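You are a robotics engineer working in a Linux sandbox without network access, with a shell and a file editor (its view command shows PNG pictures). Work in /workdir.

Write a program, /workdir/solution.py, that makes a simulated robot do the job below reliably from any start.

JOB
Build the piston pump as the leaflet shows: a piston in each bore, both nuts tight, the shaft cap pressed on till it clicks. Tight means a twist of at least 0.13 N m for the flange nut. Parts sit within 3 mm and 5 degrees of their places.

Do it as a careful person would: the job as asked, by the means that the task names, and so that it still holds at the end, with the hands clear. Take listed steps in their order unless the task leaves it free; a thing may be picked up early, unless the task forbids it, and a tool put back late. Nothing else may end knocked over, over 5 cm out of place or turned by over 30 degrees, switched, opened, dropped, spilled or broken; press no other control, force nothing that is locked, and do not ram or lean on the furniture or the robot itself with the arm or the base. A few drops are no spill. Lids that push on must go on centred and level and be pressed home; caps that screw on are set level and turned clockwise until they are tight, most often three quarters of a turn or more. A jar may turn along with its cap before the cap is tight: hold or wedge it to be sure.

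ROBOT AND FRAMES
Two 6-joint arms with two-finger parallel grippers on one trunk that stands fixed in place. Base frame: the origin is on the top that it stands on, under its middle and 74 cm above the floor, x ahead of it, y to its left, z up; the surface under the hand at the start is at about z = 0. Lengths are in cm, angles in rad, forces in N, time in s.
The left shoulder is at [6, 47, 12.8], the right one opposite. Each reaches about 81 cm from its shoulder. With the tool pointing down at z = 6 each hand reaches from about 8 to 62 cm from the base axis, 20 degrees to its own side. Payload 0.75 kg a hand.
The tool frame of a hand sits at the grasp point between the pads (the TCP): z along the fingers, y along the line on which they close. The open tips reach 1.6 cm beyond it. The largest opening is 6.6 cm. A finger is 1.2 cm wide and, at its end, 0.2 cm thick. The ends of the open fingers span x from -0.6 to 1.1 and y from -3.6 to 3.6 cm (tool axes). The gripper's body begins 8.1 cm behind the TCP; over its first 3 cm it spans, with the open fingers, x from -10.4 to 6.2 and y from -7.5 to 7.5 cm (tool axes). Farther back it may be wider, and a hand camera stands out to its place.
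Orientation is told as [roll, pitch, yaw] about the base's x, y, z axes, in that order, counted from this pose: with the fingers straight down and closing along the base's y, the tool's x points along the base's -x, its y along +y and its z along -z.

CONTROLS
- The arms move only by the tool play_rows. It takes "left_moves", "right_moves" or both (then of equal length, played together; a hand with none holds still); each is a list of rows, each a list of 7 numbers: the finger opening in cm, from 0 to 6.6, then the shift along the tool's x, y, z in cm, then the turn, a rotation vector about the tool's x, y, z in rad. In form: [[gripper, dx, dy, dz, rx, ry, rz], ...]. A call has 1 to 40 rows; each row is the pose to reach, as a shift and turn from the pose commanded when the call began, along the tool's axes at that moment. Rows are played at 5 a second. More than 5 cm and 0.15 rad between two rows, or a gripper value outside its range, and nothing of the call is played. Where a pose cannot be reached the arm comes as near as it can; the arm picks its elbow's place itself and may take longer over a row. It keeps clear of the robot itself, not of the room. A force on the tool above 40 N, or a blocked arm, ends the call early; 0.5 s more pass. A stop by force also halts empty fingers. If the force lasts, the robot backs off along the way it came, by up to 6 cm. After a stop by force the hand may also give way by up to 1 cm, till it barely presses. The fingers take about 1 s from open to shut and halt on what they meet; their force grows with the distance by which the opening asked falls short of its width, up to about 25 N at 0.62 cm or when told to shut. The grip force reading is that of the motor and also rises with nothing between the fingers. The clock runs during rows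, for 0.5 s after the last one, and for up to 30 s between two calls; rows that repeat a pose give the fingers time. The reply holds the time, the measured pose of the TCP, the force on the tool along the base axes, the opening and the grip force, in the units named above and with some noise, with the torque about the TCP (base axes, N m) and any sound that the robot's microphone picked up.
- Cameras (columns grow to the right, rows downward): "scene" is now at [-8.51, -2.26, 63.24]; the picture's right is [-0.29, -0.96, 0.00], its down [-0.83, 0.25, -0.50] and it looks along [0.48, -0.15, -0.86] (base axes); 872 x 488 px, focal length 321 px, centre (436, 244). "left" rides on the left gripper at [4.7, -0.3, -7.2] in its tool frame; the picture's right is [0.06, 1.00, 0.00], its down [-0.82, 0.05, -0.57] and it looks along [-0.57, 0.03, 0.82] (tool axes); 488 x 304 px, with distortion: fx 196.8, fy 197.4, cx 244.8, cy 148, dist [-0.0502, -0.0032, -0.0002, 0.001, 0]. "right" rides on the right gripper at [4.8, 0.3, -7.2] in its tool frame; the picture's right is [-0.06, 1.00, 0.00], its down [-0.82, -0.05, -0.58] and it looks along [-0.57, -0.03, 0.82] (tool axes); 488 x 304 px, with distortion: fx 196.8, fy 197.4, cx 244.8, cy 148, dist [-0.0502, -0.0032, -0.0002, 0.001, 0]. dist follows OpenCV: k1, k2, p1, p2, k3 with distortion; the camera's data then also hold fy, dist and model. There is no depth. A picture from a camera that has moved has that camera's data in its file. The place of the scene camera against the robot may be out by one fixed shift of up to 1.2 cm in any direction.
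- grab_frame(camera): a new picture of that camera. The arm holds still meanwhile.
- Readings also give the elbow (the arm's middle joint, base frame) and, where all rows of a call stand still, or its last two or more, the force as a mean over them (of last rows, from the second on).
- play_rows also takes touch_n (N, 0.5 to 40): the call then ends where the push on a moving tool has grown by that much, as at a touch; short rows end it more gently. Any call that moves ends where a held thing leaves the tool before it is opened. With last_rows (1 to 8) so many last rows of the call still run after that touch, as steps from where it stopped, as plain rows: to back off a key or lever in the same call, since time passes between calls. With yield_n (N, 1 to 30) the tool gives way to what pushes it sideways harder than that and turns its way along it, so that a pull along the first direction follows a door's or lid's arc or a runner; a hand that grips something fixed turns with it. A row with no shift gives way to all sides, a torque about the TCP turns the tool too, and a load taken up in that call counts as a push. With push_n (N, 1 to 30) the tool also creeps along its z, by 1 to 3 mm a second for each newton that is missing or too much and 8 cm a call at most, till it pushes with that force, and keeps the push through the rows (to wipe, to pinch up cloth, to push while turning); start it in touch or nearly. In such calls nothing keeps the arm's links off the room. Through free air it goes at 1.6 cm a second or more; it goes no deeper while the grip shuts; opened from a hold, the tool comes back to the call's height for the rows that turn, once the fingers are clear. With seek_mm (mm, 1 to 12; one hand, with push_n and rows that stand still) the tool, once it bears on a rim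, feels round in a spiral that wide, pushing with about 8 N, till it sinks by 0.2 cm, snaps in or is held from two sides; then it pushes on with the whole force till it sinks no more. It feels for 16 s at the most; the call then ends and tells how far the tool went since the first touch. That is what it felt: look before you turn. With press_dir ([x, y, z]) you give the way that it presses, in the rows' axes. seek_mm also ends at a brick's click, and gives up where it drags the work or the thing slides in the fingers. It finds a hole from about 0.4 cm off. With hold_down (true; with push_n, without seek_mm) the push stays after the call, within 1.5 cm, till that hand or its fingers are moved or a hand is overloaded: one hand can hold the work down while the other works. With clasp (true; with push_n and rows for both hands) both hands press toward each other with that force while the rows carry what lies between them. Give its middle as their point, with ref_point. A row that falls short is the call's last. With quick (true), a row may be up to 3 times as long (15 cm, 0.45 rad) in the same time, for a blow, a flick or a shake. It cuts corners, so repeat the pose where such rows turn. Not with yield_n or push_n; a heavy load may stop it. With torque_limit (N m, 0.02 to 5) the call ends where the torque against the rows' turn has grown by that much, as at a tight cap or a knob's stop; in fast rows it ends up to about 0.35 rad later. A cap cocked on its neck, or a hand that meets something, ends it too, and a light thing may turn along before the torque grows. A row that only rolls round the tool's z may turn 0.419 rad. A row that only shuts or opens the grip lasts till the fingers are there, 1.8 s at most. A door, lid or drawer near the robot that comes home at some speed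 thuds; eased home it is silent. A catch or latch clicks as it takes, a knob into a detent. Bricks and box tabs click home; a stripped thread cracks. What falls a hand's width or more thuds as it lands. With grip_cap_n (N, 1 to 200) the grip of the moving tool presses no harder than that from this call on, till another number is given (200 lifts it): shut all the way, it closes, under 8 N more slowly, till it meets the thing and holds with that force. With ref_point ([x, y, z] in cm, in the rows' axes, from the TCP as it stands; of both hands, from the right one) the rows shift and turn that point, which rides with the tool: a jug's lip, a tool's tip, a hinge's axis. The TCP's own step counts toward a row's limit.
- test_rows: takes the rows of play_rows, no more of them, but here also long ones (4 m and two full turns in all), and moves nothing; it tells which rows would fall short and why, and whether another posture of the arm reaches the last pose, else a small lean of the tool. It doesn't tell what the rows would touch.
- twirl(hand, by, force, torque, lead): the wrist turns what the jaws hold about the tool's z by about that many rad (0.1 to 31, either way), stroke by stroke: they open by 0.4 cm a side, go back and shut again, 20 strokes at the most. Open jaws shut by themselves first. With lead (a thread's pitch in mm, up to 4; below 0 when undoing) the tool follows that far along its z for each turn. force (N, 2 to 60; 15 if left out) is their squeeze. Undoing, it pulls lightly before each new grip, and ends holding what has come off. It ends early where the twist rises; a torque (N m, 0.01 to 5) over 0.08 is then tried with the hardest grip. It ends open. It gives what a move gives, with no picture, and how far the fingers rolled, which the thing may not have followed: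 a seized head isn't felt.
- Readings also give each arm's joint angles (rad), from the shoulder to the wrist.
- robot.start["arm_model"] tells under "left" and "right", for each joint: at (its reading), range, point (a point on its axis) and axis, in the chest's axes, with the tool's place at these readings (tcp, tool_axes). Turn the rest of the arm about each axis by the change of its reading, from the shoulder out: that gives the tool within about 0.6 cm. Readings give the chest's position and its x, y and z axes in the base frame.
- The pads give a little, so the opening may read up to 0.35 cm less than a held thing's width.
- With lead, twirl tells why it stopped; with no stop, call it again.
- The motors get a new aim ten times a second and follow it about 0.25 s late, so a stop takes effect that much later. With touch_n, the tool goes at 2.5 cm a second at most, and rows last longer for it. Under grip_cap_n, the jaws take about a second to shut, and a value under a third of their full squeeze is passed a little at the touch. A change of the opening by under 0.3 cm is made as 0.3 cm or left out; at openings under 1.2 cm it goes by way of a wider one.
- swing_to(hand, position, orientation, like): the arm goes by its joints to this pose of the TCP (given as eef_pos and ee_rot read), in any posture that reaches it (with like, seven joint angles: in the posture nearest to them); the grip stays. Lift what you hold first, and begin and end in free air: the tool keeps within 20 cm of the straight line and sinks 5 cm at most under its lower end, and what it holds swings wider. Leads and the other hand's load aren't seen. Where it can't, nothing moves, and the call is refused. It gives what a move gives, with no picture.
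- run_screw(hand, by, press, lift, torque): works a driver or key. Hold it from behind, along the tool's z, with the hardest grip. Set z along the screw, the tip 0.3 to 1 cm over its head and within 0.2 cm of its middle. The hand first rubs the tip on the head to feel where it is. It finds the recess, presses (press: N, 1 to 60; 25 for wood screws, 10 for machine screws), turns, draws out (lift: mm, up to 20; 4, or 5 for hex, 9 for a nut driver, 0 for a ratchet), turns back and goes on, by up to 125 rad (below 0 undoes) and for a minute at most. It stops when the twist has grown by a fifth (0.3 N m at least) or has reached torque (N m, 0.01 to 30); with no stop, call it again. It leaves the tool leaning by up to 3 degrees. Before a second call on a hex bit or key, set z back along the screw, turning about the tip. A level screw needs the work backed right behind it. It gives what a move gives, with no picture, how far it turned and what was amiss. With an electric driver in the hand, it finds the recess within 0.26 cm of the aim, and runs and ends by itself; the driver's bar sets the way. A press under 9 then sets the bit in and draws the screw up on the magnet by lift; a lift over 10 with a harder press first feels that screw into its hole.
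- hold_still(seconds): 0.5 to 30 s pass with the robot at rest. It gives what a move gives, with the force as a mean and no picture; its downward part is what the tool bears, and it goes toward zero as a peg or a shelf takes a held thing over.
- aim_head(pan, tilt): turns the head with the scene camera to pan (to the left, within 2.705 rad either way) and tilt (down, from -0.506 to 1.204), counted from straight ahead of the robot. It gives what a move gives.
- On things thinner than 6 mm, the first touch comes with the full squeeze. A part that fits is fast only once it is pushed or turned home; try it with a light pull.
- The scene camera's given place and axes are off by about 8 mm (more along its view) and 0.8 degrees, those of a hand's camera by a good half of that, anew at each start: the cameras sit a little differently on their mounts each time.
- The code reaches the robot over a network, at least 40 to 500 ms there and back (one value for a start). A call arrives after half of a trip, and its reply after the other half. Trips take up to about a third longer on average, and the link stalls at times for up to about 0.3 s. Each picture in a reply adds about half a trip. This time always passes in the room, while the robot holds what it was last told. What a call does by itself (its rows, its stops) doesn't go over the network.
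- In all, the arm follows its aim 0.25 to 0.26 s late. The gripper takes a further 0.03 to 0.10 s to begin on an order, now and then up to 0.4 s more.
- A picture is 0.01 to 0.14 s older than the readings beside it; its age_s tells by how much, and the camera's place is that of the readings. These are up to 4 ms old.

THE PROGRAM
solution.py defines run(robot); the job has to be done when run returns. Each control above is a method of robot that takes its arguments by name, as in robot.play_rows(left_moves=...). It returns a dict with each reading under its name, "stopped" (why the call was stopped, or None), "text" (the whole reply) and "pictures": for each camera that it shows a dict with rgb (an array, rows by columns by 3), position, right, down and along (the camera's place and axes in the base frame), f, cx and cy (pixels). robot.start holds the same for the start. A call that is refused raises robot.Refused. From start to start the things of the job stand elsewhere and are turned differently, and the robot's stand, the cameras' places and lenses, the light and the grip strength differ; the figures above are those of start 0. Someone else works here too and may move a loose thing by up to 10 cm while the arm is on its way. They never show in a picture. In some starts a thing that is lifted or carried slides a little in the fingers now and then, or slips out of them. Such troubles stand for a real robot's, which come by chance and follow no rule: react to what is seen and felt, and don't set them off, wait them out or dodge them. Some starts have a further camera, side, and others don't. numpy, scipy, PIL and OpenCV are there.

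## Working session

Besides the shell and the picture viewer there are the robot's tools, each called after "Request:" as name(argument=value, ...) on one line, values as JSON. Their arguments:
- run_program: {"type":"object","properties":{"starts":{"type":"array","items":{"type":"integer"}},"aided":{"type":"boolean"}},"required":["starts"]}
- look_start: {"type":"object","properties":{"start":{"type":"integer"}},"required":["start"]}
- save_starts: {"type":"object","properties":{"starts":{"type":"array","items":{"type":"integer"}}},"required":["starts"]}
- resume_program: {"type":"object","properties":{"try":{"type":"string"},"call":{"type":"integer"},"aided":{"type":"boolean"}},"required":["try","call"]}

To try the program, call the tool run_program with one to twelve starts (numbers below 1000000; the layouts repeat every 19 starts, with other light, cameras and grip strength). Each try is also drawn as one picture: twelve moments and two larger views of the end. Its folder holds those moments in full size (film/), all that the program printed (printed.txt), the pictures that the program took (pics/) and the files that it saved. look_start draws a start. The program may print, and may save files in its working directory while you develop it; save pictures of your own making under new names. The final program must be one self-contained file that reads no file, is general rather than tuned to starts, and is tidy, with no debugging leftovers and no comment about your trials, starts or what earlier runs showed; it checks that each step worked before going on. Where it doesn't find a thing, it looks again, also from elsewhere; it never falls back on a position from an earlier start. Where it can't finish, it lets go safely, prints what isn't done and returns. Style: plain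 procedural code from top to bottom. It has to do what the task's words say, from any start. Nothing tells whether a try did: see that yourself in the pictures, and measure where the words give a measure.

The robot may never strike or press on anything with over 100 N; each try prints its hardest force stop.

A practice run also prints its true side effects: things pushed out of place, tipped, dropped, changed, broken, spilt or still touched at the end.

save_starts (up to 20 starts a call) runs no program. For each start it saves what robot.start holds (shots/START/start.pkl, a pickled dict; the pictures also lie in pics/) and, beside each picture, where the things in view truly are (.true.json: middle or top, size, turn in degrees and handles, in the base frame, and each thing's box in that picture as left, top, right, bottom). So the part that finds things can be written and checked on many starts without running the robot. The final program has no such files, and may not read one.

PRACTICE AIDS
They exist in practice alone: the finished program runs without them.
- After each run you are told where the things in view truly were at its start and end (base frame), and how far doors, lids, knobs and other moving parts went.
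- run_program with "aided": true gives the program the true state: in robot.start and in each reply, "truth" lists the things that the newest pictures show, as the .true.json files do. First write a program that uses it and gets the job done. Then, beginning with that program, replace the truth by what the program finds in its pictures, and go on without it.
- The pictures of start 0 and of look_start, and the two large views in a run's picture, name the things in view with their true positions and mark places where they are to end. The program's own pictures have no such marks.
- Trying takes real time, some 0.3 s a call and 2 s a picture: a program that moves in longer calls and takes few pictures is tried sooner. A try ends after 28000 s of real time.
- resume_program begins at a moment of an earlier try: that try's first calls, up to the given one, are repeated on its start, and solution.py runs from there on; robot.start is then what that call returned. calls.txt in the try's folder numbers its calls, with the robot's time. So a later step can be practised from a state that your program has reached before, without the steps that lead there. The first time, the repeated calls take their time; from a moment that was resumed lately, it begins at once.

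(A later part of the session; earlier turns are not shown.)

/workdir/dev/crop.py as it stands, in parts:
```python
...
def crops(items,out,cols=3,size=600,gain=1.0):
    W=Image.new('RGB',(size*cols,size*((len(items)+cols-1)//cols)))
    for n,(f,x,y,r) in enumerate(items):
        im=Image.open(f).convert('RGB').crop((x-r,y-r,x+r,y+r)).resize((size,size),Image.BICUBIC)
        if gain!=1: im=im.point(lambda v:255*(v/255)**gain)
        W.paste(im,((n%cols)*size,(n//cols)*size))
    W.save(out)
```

```bash
cd /workdir; cat dev/off.py; cat dev/kin.py; cat dev/mont.py dev/crop.py
```

```text
import numpy as np, cv2, pickle, sys
from scipy.spatial.transform import Rotation as Ro
from scipy.ndimage import map_coordinates
np.set_printoptions(precision=3,suppress=True,linewidth=200)
R0=np.diag([-1.,1,-1])
def Rz(a): c,s=np.cos(a),np.sin(a); return np.array([[c,-s,0],[s,c,0],[0,0,1.]])
def rv(w): return cv2.Rodrigues(np.array(w,float))[0]
def load(path):
    L=pickle.load(open(path,'rb')); out=[]; last=L[0][1]
    for n,(tag,r) in enumerate(L):
        if 't' in r: last=r
        if n and r.get('pictures'):
            for h,p in r['pictures'].items():
                if h not in('left','right'): continue
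                R=np.array([p['right'],p['down'],p['along']]).T; u,s,v=np.linalg.svd(R)
                out.append(dict(tag=tag,h=h,pic=p,R=u@v,t=np.array(p['position']),rd=last,n=n,cmd=r.get('cmd')))
    return out
def proj(pic,R,t,P):
    c=(P-t)@R; z=np.maximum(c[:,2],.5); x=c[:,0]/z; y=c[:,1]/z
    k1,k2,p1,p2,_=pic['dist']; r2=np.minimum(x*x+y*y,4); d=1+k1*r2+k2*r2*r2
    return np.stack([pic['f']*(x*d+2*p1*x*y+p2*(r2+2*x*x))+pic['cx'],pic['fy']*(y*d+p1*(r2+2*y*y)+2*p2*x*y)+pic['cy']],1)
class M:
    def __init__(s,cam): s.P=[];s.T=[];s.G=[];s.S=[];s.cam=cam;s.R=np.eye(3);s.t=np.zeros(3)
    def at(s,x,y,yaw,z=0): s.R=Rz(yaw); s.t=np.array([x,y,z])
    def add(s,n,P,T): s.P.append(P@s.R.T+s.t); s.T.append(T@s.R.T); s.G+=[n]*len(P)
    def line(s,n,a,b,k):
        a=np.array(a,float);b=np.array(b,float);u=(np.arange(k)+.5)/k
        s.add(n,a+u[:,None]*(b-a),np.tile((b-a)/np.linalg.norm(b-a),(k,1)))
    def circ(s,n,x,y,r,z,k=24,a0=0,a1=2*np.pi):
        a=a0+(a1-a0)*(np.arange(k)+.5)/k
        s.add(n,np.stack([x+r*np.cos(a),y+r*np.sin(a),z+0*a],1),np.stack([-np.sin(a),np.cos(a),0*a],1))
    def solid(s,ang,d,x,y,z0,z1):
        N=np.stack([np.cos(ang),np.sin(ang),0*ang],1); D=d+N[:,0]*x+N[:,1]*y
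        N=np.vstack([N,[0,0,1],[0,0,-1]]); D=np.r_[D,z1,-z0]; N=N@s.R.T
        s.S.append((N,D+N@s.t))
    def poly(s,n,pts,z,k):
        for i in range(len(pts)):
            s.line(n,[*pts[i-1],z],[*pts[i],z],k[i%len(k)])
    def box(s,n,x,y,a,b,z0,z1,k=(4,4),bottom=True):
        pts=[(x-a/2,y-b/2),(x+a/2,y-b/2),(x+a/2,y+b/2),(x-a/2,y+b/2)]
        s.poly(n+'.top',pts,z1,k)
        if bottom: s.poly(n+'.bot',pts,z0,k)
        s.solid(np.arange(4)*np.pi/2,np.array([a,b,a,b])/2,x,y,z0,z1)
    def sil(s,n,x,y,r,z0,z1,k=4):
        c=s.R.T@(s.cam-s.t)-[x,y,0]; d=np.hypot(*c[:2]); a=np.arctan2(c[1],c[0]); b=np.arccos(min(r/d,1))
        for e in(a+b,a-b): s.line(n,[x+r*np.cos(e),y+r*np.sin(e),z0],[x+r*np.cos(e),y+r*np.sin(e),z1],k)
    def cyl(s,n,x,y,r,z0,z1,k=24,top=True,bottom=True,sil=4):
        if top: s.circ(n+'.top',x,y,r,z1,k)
        if bottom: s.circ(n+'.bot',x,y,r,z0,k)
        if sil: s.sil(n+'.sil',x,y,r,z0,z1,sil)
        s.solid(np.arange(24)*np.pi/12,r*.992,x,y,z0,z1)
    def flange(s,n,R,r,L,z0,z1):
        b=np.arccos((R-r)/L)
        for z,m in((z1,'.top'),(z0,'.bot')):
            for sx in(1,-1):
                s.circ(n+m,sx*L,0,r,z,6,(sx<0)*np.pi-b,(sx<0)*np.pi+b)
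                s.circ(n+m,0,0,R,z,5,(sx<0)*np.pi+b,(sx<0)*np.pi+np.pi-b)
                for sy in(1,-1): s.line(n+m,[sx*R*np.cos(b),sy*R*np.sin(b),z],[sx*(L+r*np.cos(b)),sy*r*np.sin(b),z],10)
        a=np.r_[np.arange(24)*np.pi/12,b,-b,np.pi-b,np.pi+b]
        s.solid(a,np.maximum(R,L*np.abs(np.cos(a))+r)-.01,0,0,z0,z1)
    def done(s): s.P=np.vstack(s.P); s.T=np.vstack(s.T); s.G=np.array(s.G); return s
    def vis(s):
        ok=np.ones(len(s.P),bool); V=s.cam-s.P
        for N,D in s.S:
            a=s.P@N.T-(D-.015); b=V@N.T; b=np.where(np.abs(b)<1e-9,1e-9,b); t=-a/b
            lo=np.where(b<0,t,0).max(1); hi=np.where(b>0,t,1).min(1)
            ok&=~(np.maximum(lo,0)<np.minimum(hi,1))
        return ok
def world(p,cam):
    m=M(cam); rad=np.radians
    m.at(p['fx'],p['fy'],rad(p['fa']))
    m.box('blue',0,0,p['bl'],p['bw'],0,p['bh'],(14,24))
    m.flange('base',p['bR'],p['br'],p['bL'],p['bh'],p['bz'])
    m.cyl('pin',0,0,p['pinr'],p['bz'],p['pinz'],16,bottom=False,sil=2)
    for sx in(-1,1):
        m.cyl('stud',sx*p['sL'],0,p['sr'],p['bz'],p['sz'],12,bottom=False)
        for sy in(-1,1): m.circ('washer',sx*p['wx'],sy*p['wy'],p['wr'],p['bh']+.1,12)
        m.solid(np.arange(4)*np.pi/2,np.array([.75,1,.75,1]),sx*2.1,-4.2,1.,2.8)
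    m.at(p['sx'],p['sy'],rad(p['sa']))
    m.box('sh',0,0,16,9,0,1.2,(12,20))
    m.box('sock',5.5,2.2,p['sockw'],p['sockw'],1.2,4)
    m.cyl('shaft',5.5,2.2,p['shr'],4,p['shz'],16,bottom=False,sil=8)
    m.cyl('collar',-5.5,2.2,p['cr'],1.2,p['cz']); m.cyl('collar2',-5.5,2.2,p['cr2'],p['cz'],2.6,bottom=False,sil=0); m.circ('collar.in',-5.5,2.2,p['cri'],2.6)
    m.cyl('bear',0,2,p['ber'],1.2,2.3); m.circ('bear.in',0,2,p['beri'],2.3); m.circ('bear.a',0,2,p['bera'],2.3); m.circ('bear.b',0,2,p['berb'],2.3)
    m.cyl('cap',4.5,-2.8,p['capr'],1.2,p['capz'])
    for x in(-5.5,-.5):
        m.cyl('nutf',x,-2.6,1.1,1.2,p['nfz'],bottom=False,sil=0); a=np.arange(6)*np.pi/3+rad(p['na'])
        m.poly('nut.hex',[(x+p['nr']/.866*np.cos(b),-2.6+p['nr']/.866*np.sin(b)) for b in a],2.6,(3,)); m.solid(a+np.pi/6,p['nr'],x,-2.6,1.2,2.6); m.circ('nut.in',x,-2.6,p['nri'],2.6,12)
    m.at(p['px'],p['py'],rad(p['pa']))
    m.box('ph',0,0,25,8,0,1.2,(10,28))
    m.cyl('valve',-8.5,0,p['vr'],2.4,3,40,sil=0); m.circ('valve.in',-8.5,0,p['vri'],3)
    for a0 in(0,np.pi):
        m.circ('valve.k1',-8.5,0,p['vk1'],3,10,a0+.5,a0+2.6);m.circ('valve.k2',-8.5,0,p['vk2'],3,10,a0+.5,a0+2.6)
    m.cyl('ret',0,0,p['rr'],2.4,2.8,40,sil=0); m.circ('ret.in',0,0,p['rri'],2.8)
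    for k in range(7):
        a=rad(p['ra'])+k*2*np.pi/7; m.circ('ret.hole',p['rpc']*np.cos(a),p['rpc']*np.sin(a),p['rhr'],2.8,12)
    m.cyl('thr',8.5,0,p['tr'],2.4,3,40,sil=0); m.circ('thr.in',8.5,0,p['tri'],3)
    m.at(p['qx'],p['qy'],rad(p['qa']))
    m.box('qh',0,0,17,8.4,0,1.2,(12,20))
    for x,y in[(-6,-2),(-2,-2),(2,-2),(6,-2),(-4,2),(0,2),(4,2)]:
        m.box('qsock',x,y,p['qw'],p['qw'],1.2,3,(3,3),bottom=False)
        m.cyl('head',x,y,p['hr'],p['hz0'],p['hz'],16,sil=0); m.cyl('slip',x,y,p['slr'],4.7,p['hz0'],top=False,bottom=False,sil=2); m.cyl('pis',x,y,p['pr'],3,4.4,top=False,bottom=False,sil=2)
    m.at(p['ax'],p['ay'],rad(p['aa']))
    m.cyl('barrel',0,0,p['ar'],0,p['az'],48,sil=6); m.cyl('boss',0,0,p['abr'],p['az'],5,bottom=False,sil=0); m.circ('boss.in',0,0,p['abi'],5)
    for k in range(7):
        a=k*2*np.pi/7; m.circ('bore',p['apc']*np.cos(a),p['apc']*np.sin(a),p['ahr'],p['az'],12)
    m.at(p['hx'],p['hy'],rad(p['ha']))
    m.flange('hfl',p['hR'],p['hfr'],p['hL'],0,p['hfz']); m.cyl('hbody',0,0,p['hbr'],p['hfz'],p['hbz'],48,sil=8); m.cyl('neck',0,0,p['hnr'],p['hbz'],9.8,36,sil=2); m.circ('neck.in',0,0,p['hir'],9.8)
    for sx in(-1,1): m.circ('hhole',sx*p['hhL'],0,p['hhr'],p['hfz'],12)
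    return m.done()
P0=dict(fx=23.7,fy=-.55,fa=-90,bl=22,bw=12,bh=1.,bR=4.,br=1.35,bL=7,bz=3,pinr=.8,pinz=4.5,sL=7,sr=.5,sz=6,wx=9.8,wy=4.8,wr=.8,
 sx=17.05,sy=-26.27,sa=-91,sockw=3,shr=.8,shz=12,cr=1.5,cz=2.2,cr2=1.25,cri=1.1,ber=1.75,beri=.85,bera=1.5,berb=1.15,capr=1.1,capz=3.1,nfz=1.45,na=0,nr=.85,nri=.5,
 px=41.8,py=23.8,pa=-99,vr=2.9,vri=.85,vk1=1.75,vk2=2.3,rr=2.9,rri=1.35,ra=0,rpc=2.1,rhr=.6,tr=2.9,tri=.85,
 qx=5.87,qy=20.4,qa=-106,qw=2.2,hr=.8,hz0=5.5,hz=5.9,slr=.55,pr=.55,ax=9.4,ay=-13.6,aa=-91,ar=2.9,az=3.8,abr=1.05,abi=.85,apc=2.1,ahr=.6,
 hx=31.3,hy=-31.8,ha=-99,hR=4,hfr=1.35,hL=7,hfz=1.,hbr=3.5,hbz=7.8,hnr=2.3,hir=.9,hhL=7,hhr=.58)
def prep(v):
    im=v['pic']['rgb'].astype(np.float32); v['im']=cv2.GaussianBlur(im,(0,0),.6)
    g=cv2.GaussianBlur(im,(0,0),1.).max(2)
    n,l=cv2.connectedComponents(cv2.morphologyEx((g<62).astype(np.uint8),cv2.MORPH_OPEN,np.ones((3,3))))
    m=np.isin(l,[x for x in(l[290,100],l[290,390],l[200,120],l[200,370]) if x]).astype(np.uint8); m[:100]=0
    v['mask']=cv2.dilate(m,np.ones((7,7)))>0
def pts(v,m):
    uv=proj(v['pic'],v['R'],v['t'],m.P); d=proj(v['pic'],v['R'],v['t'],m.P+.01*m.T)-uv
    c=(m.P-v['t'])@v['R']
    n=np.stack([-d[:,1],d[:,0]],1); n/=np.linalg.norm(n,axis=1)[:,None]+1e-12
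    ok=m.vis()&(c[:,2]>3)&(np.hypot(c[:,0],c[:,1])<1.9*c[:,2])&(uv[:,0]>3)&(uv[:,0]<484)&(uv[:,1]>3)&(uv[:,1]<300)&(np.linalg.norm(c,axis=1)<45)
    i=np.where(ok)[0]; i=i[~v['mask'][uv[i,1].astype(int),uv[i,0].astype(int)]]
    return i,uv[i],n[i]
def search(v,uv,n,W):
    s=np.arange(-W-1,W+1.01,.5); X=(uv[:,None]+n[:,None]*s[None,:,None]).astype(np.float32)
    I=cv2.remap(v['im'],X[...,0],X[...,1],cv2.INTER_CUBIC,borderMode=cv2.BORDER_REPLICATE)
    g=np.linalg.norm(I[:,2:]-I[:,:-2],axis=2); s=s[1:-1]
    pk=(g[:,1:-1]>=g[:,:-2])&(g[:,1:-1]>g[:,2:]); sc=pk*np.sqrt(g[:,1:-1])*np.exp(-.5*(s[1:-1]/W)**2*1.5)
    j=sc.argmax(1)+1; k=np.arange(len(j)); a,b,c=g[k,j-1],g[k,j],g[k,j+1]
    off=s[j]+.25*(a-c)/np.minimum(a-2*b+c,-1e-6)
    return off,np.where(pk.any(1),np.clip((b-4)/20,0,1),0)
def coarse(v,m,W=28):
    im=cv2.GaussianBlur(v['im'],(0,0),1.); gx=cv2.Sobel(im,-1,1,0)/8; gy=cv2.Sobel(im,-1,0,1)/8
    best=(-1,); R=v['R']; G=[]
    for k in range(8):
        a=k*np.pi/8; g=np.minimum(np.linalg.norm(gx*np.cos(a)+gy*np.sin(a),axis=2),15)-.5*np.minimum(np.linalg.norm(-gx*np.sin(a)+gy*np.cos(a),axis=2),15); g[v['mask']]=2; G.append(g)
    G=np.array(G); i,uv,n=pts(v,m); P=m.P[i]; o=np.round(np.arctan2(n[:,1],n[:,0])/np.pi*8).astype(int)%8
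    for a in np.arange(-.11,.111,.01):
      for b in np.arange(-.11,.111,.01):
        for c in(-.04,-.02,0,.02,.04):
            Q=R@rv([a,b,c]); u=np.round(proj(v['pic'],Q,v['t'],P)).astype(int); sc=G[o,np.clip(u[:,1],0,303),np.clip(u[:,0],0,487)].sum()
            if sc>best[0]: best=(sc,Q)
    v['R']=best[1]
def jac(v,P,n):
    J=[]; u0=proj(v['pic'],v['R'],v['t'],P)
    for k in range(6):
        e=np.zeros(6); e[k]=1e-4
        J.append(((proj(v['pic'],rv(e[3:])@v['R'],v['t']+e[:3],P)-u0)*n).sum(1)/1e-4)
    return np.array(J).T
def refine(v,p,Ws=(6,5,4,3,3,2,2,2)):
    for W in Ws:
        m=world(p,v['t']); i,uv,n=pts(v,m); off,w=search(v,uv,n,W); J=jac(v,m.P[i],n); x=np.zeros(6)
        for _ in range(5):
            r=off-J@x; ww=w/(1+(r/(W/4))**2); x=np.linalg.solve(J.T@(J*ww[:,None])+np.diag([1,1,1,100,100,100]),J.T@(ww*off))
        v['t']=v['t']+x[:3]; v['R']=rv(x[3:])@v['R']
    return len(i),np.mean((np.abs(r)<.7)&(w>.2))
def draw(v,p,S=3):
    m=world(p,v['t']); i,uv,n=pts(v,m); im=cv2.resize(v['pic']['rgb'],None,fx=S,fy=S,interpolation=cv2.INTER_CUBIC)[...,::-1].copy()
    for u in uv: cv2.circle(im,tuple(np.round(((u+.5)*S-.5)*16).astype(int)),20,(255,0,255),-1,cv2.LINE_AA,4)
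    return im
def sheet(ims,cols,f):
    ims=ims+[0*ims[0]]*(-len(ims)%cols); cv2.imwrite(f,np.vstack([np.hstack(ims[k:k+cols]) for k in range(0,len(ims),cols)]))
from off import *
from scipy.optimize import least_squares
SH={'left':np.array([6,47,12.8]),'right':np.array([6,-47,12.8])}
def Ry(a): c,s=np.cos(a),np.sin(a); return np.array([[c,0,s],[0,1,0],[-s,0,c]])
def joints(h,r):
    q=np.array(r[h+'_joint angles'])[[0,1,3,4,5,6]]
    return q*([-1,1,1,-1,1,-1] if h=='left' else 1)
def chain(h,q):
    A=Rz(q[0]); B=A@Ry(q[1]); C=B@Ry(q[2]); D=C@Rz(q[3]); E=D@Ry(q[4]); F=E@Rz(q[5])
    s=SH[h]; e=s+B@[6,0,30]; w=e+C[:,2]*30; p=w+E[:,2]*20
    return p,F,np.array([s,s,e,w,w,w]),np.array([[0,0,1],A[:,1],A[:,1],C[:,2],D[:,1],E[:,2]])
def rdpose(h,r): return np.array(r[h+'_eef_pos']),Ro.from_euler('xyz',r[h+'_ee_rot']).as_matrix()@R0
def ik(h,p,R):
    w=p-20*R[:,2]-SH[h]; q1=np.arctan2(w[1],w[0]); r=np.hypot(w[0],w[1]); d=np.hypot(r,w[2]); L1,L2=30.594,30.
    e=np.arccos(min(1,(d*d-L1*L1-L2*L2)/(2*L1*L2))); a=np.arctan2(r,w[2])-np.arctan2(L2*np.sin(e),L1+L2*np.cos(e))
    q2=a-.1974; q3=e+.1974
    M=(Rz(q1)@Ry(q2+q3)).T@R
    return np.array([q1,q2,q3,np.arctan2(M[1,2],M[0,2]),np.arccos(M[2,2]),np.arctan2(M[2,1],-M[2,0])])
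import sys,glob
from PIL import Image, ImageDraw
def mont(files,out,cols=4,scale=1.0):
    ims=[Image.open(f).convert('RGB') for f in files]
    w,h=int(ims[0].width*scale),int(ims[0].height*scale)
    W=Image.new('RGB',(w*cols,h*((len(ims)+cols-1)//cols)))
    for n,(f,im) in enumerate(zip(files,ims)):
        im=im.resize((w,h),Image.LANCZOS)
        ImageDraw.Draw(im).text((3,h-18),f.split('/')[-1][:-4],fill=(255,255,0),font_size=14)
        W.paste(im,((n%cols)*w,(n//cols)*h))
    W.save(out)
if __name__=='__main__':
    mont(sys.argv[4:],sys.argv[1],int(sys.argv[2]),float(sys.argv[3]))
import sys
from PIL import Image, ImageDraw
def crops(items,out,cols=3,size=600,gain=1.0):
    W=Image.new('RGB',(size*cols,size*((len(items)+cols-1)//cols)))
    for n,(f,x,y,r) in enumerate(items):
        im=Image.open(f).convert('RGB').crop((x-r,y-r,x+r,y+r)).resize((size,size),Image.BICUBIC)
        if gain!=1: im=im.point(lambda v:255*(v/255)**gain)
        W.paste(im,((n%cols)*size,(n//cols)*size))
    W.save(out)
```

View /workdir/start0/pics/000_scene.png

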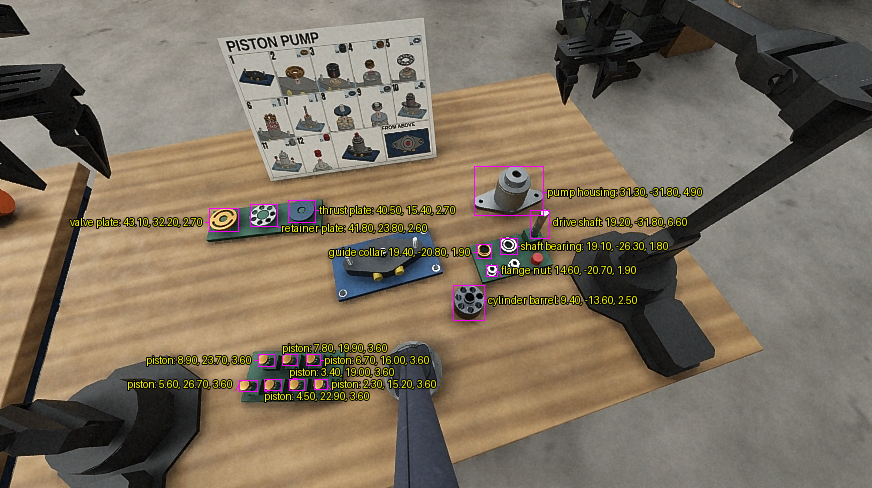

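```bash
cd /workdir; P=runs/006_start0/pics; python3 dev/mont.py /tmp/f.png 3 1.3 $P/005_right.png $P/007_right.png $P/010_right.png $P/012_right.png $P/015_right.png $P/017_right.png $P/022_left.png $P/030_left.png $P/035_left.png; python3 dev/mont.py /tmp/s.png 3 1.3 $P/04[358]_left.png $P/05*_left.png $P/060_left.png; cat runs/006_start0/printed.txt | head -40
```

```text
go right t 5.2 cmd [ 30. -35.  20.] err [ 0.24  0.09 -0.82] rot [-0.479  1.109 -0.264] F [5.0, 2.0, 0.0] w 6.6 None
go right t 7.8 cmd [ 30. -35.  20.] err [ 0.2   0.07 -0.82] rot [-0.479  1.109 -0.264] F [4.4, 2.0, -0.2] w 5.8 None
go right t 10.4 cmd [ 30. -35.  20.] err [ 0.17  0.05 -0.8 ] rot [-0.479  1.109 -0.264] F [2.6, 1.7, -1.1] w 4.5 None
go right t 13.1 cmd [ 30. -35.  20.] err [ 0.13  0.03 -0.77] rot [-0.479  1.109 -0.264] F [2.6, 1.6, -0.9] w 3.0 None
go right t 15.7 cmd [ 30. -35.  20.] err [ 0.11  0.02 -0.75] rot [-0.479  1.109 -0.264] F [2.9, 1.7, -0.8] w 1.6 None
go right t 18.3 cmd [ 30. -35.  20.] err [ 0.09  0.01 -0.73] rot [-0.479  1.109 -0.207] F [2.1, 1.3, 0.2] w 0.0 None
go right t 21.6 cmd [ 30. -35.  20.] err [ 0.06  0.01 -0.71] rot [-0.479  1.109 -0.207] F [2.9, 1.3, -0.9] w 6.6 None
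go left t 24.0 cmd [24. 32. 16.] err [-0.07  0.06 -0.18] rot [0.226 0.184 0.269] F [-0.9, 0.7, 1.2] w 6.6 None
go left t 26.6 cmd [24. 32. 16.] err [-0.08  0.04 -0.19] rot [ 0.263  0.228 -0.017] F [-0.6, 0.5, 0.8] w 5.8 None
go left t 29.2 cmd [24. 32. 16.] err [-0.07  0.06 -0.2 ] rot [ 0.426  0.166 -0.126] F [-1.1, 0.7, 0.7] w 4.5 None
go left t 31.9 cmd [24. 32. 16.] err [-0.08  0.05 -0.21] rot [ 0.342  0.236 -0.092] F [0.3, -0.4, 0.4] w 3.0 None
go left t 34.5 cmd [24. 32. 16.] err [-0.05  0.08 -0.23] rot [ 0.342  0.236 -0.092] F [0.4, -0.9, 1.5] w 1.6 None
go left t 37.2 cmd [24. 32. 16.] err [-0.09  0.05 -0.24] rot [ 0.342  0.236 -0.092] F [-1.2, 1.1, 0.1] w 0.0 None
go left t 40.6 cmd [24. 32. 16.] err [-0.09  0.04 -0.26] rot [ 0.426  0.166 -0.068] F [-0.5, -0.7, 1.2] w 6.6 None
go right t 48.3 cmd [30. -6. 22.] err [-0.02 -0.06 -0.66] rot [-0.919  0.512  0.405] F [0.3, -0.6, 1.0] w 6.6 None
go right t 51.4 cmd [30. -6. 22.] err [-0.03 -0.02 -0.66] rot [-0.802  0.573  0.004] F [-3.8, -4.7, -2.2] w 1.64 None
go right t 56.4 cmd [30. -6. 22.] err [ 0.01  0.01 -0.65] rot [-0.687  0.517 -0.06 ] F [-2.7, -5.4, -2.2] w 6.58 None
go right t 59.4 cmd [30. -6. 22.] err [ 0.02  0.03 -0.7 ] rot [-0.687  0.517 -0.06 ] F [-0.4, 0.1, 0.6] w 1.6 None
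go right t 64.2 cmd [30. -6. 22.] err [ 0.03  0.02 -0.75] rot [-0.778  0.551 -0.34 ] F [-0.6, -2.0, -0.6] w 6.57 None
go right t 67.2 cmd [30. -6. 22.] err [ 0.03  0.06 -0.75] rot [-0.78   0.549  0.004] F [-1.8, -2.0, -0.8] w 1.61 None
go right t 75.6 cmd [30. -6. 22.] err [ 0.02  0.08 -0.85] rot [-0.916  0.487  0.114] F [-0.7, -0.9, 0.1] w 6.58 None
go right t 78.5 cmd [30. -6. 22.] err [ 0.02  0.08 -0.87] rot [-0.949  0.44   0.113] F [-0.2, -1.1, 0.4] w 1.65 None
```

View /tmp/f.png

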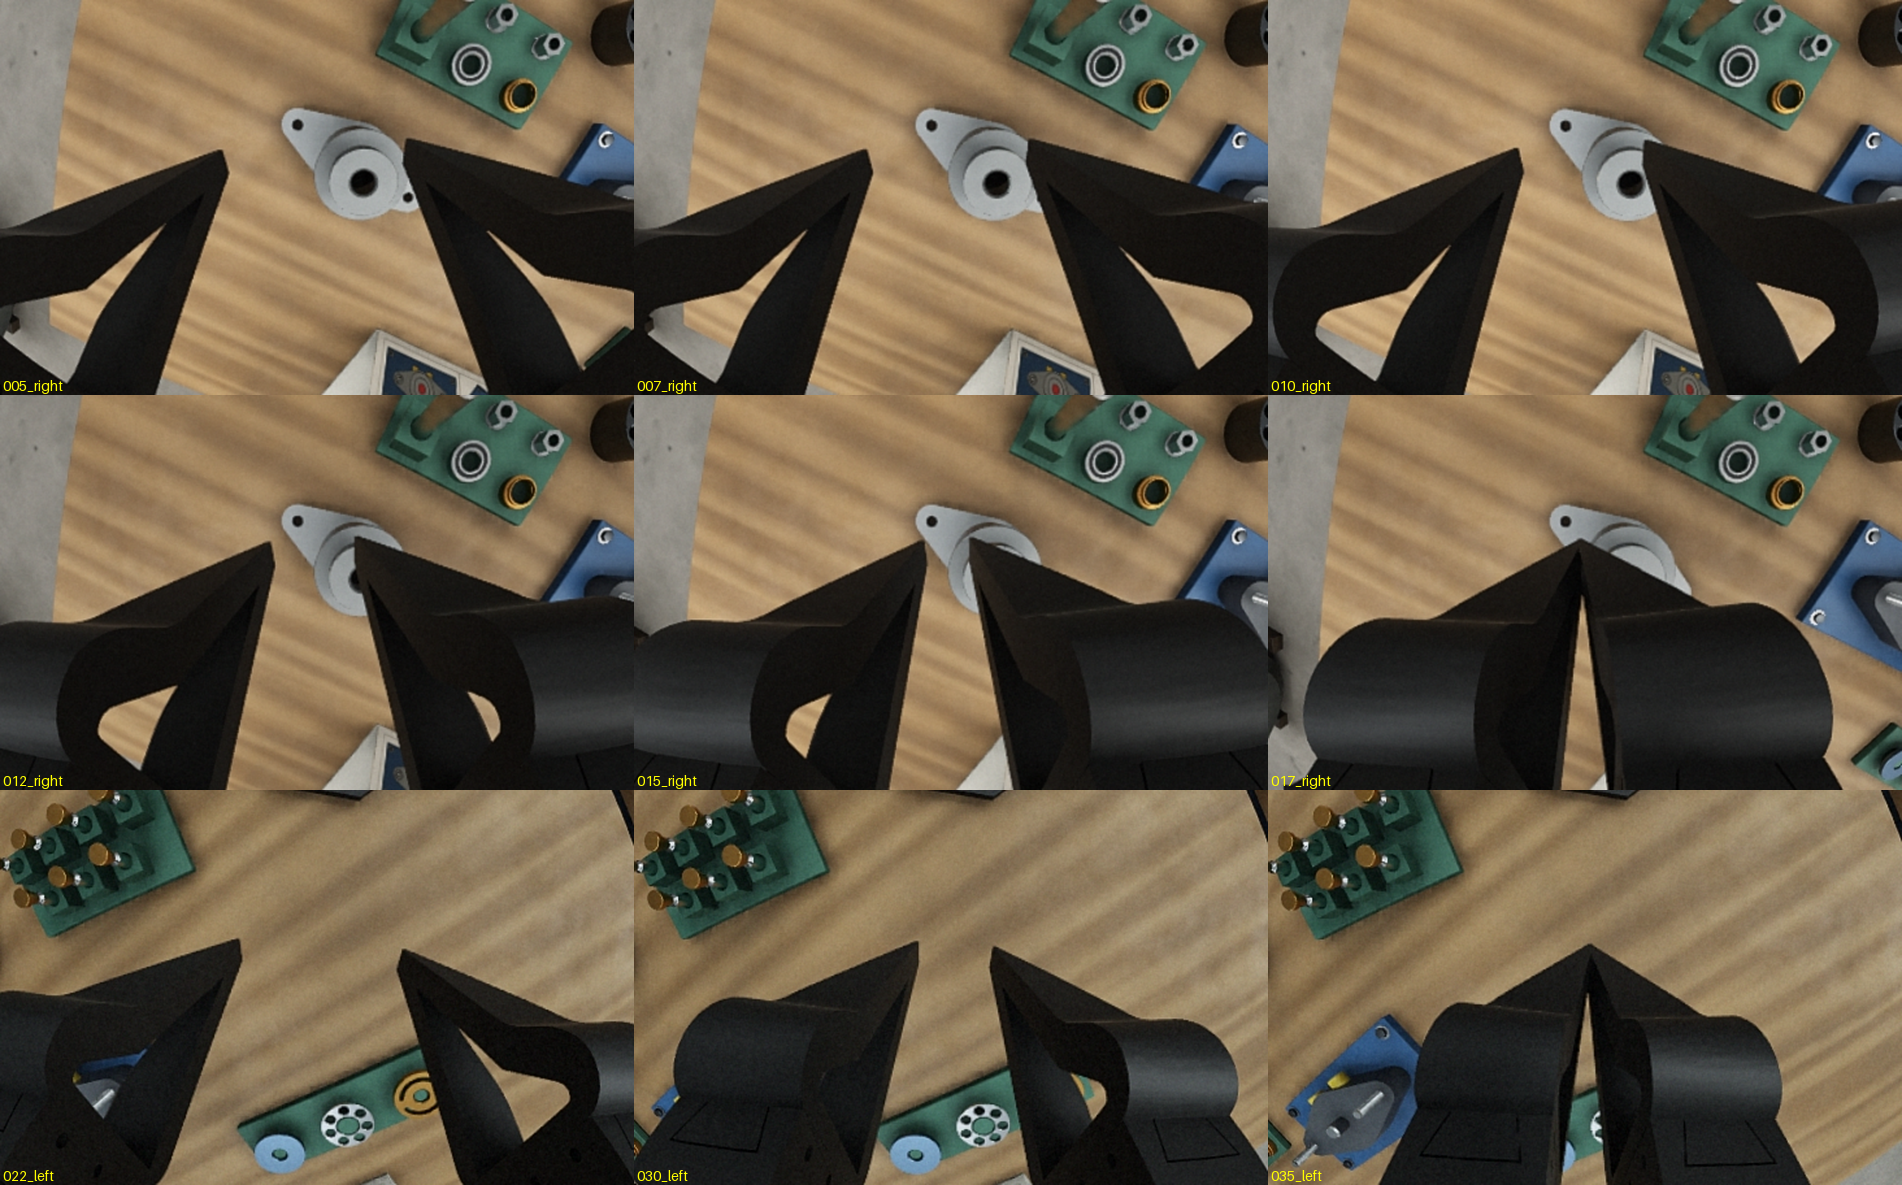

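View /tmp/s.png

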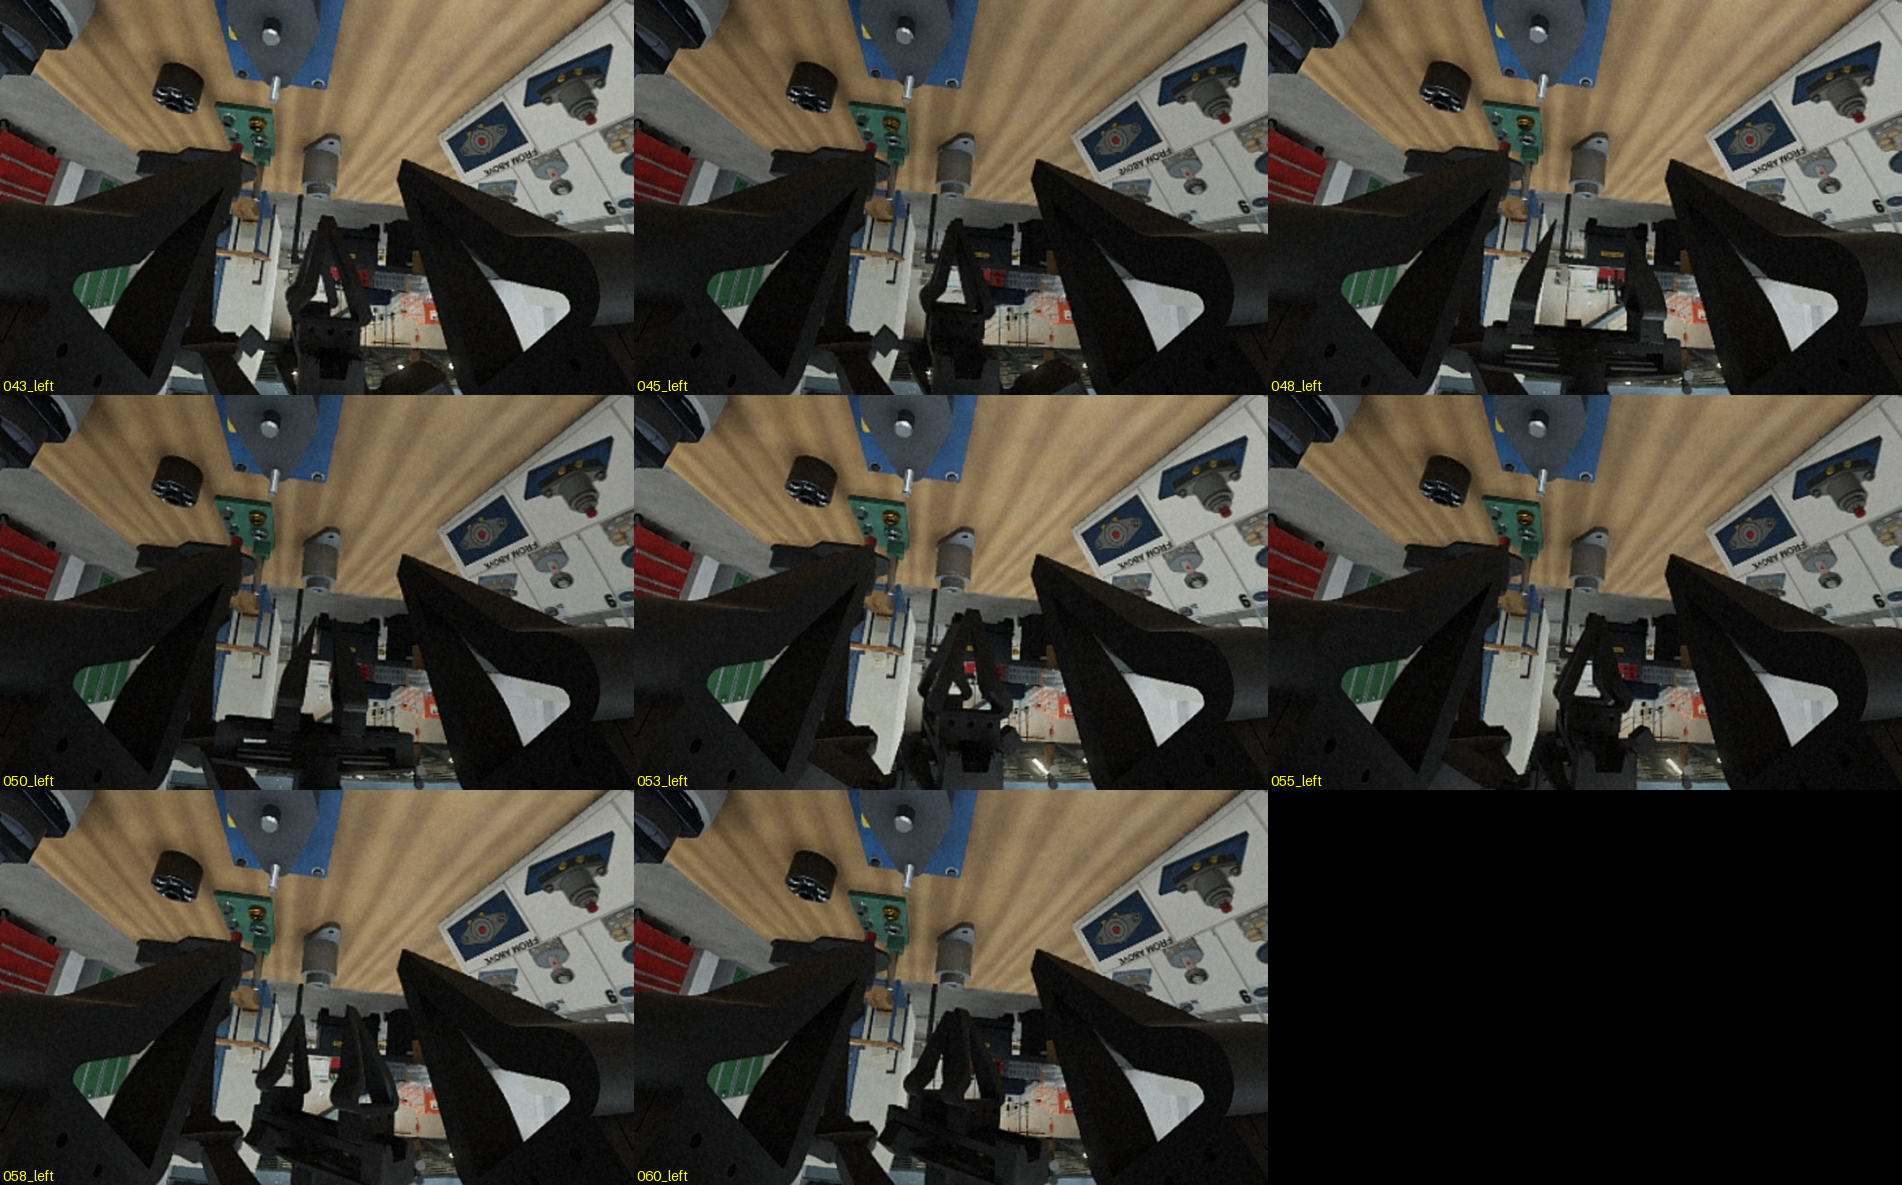

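```bash
cd /workdir; python3 - <<'E'
import sys; sys.path.insert(0,'dev')
from crop import crops
P='runs/006_start0/pics/'
crops([(P+'022_left.png',175,135,40),(P+'022_left.png',320,140,40),(P+'030_left.png',246,140,50),(P+'035_left.png',246,150,50),(P+'005_right.png',165,135,40),(P+'017_right.png',240,150,50)],'/tmp/c.png',3,560,0.5)
E
```

```text
(no output)
```

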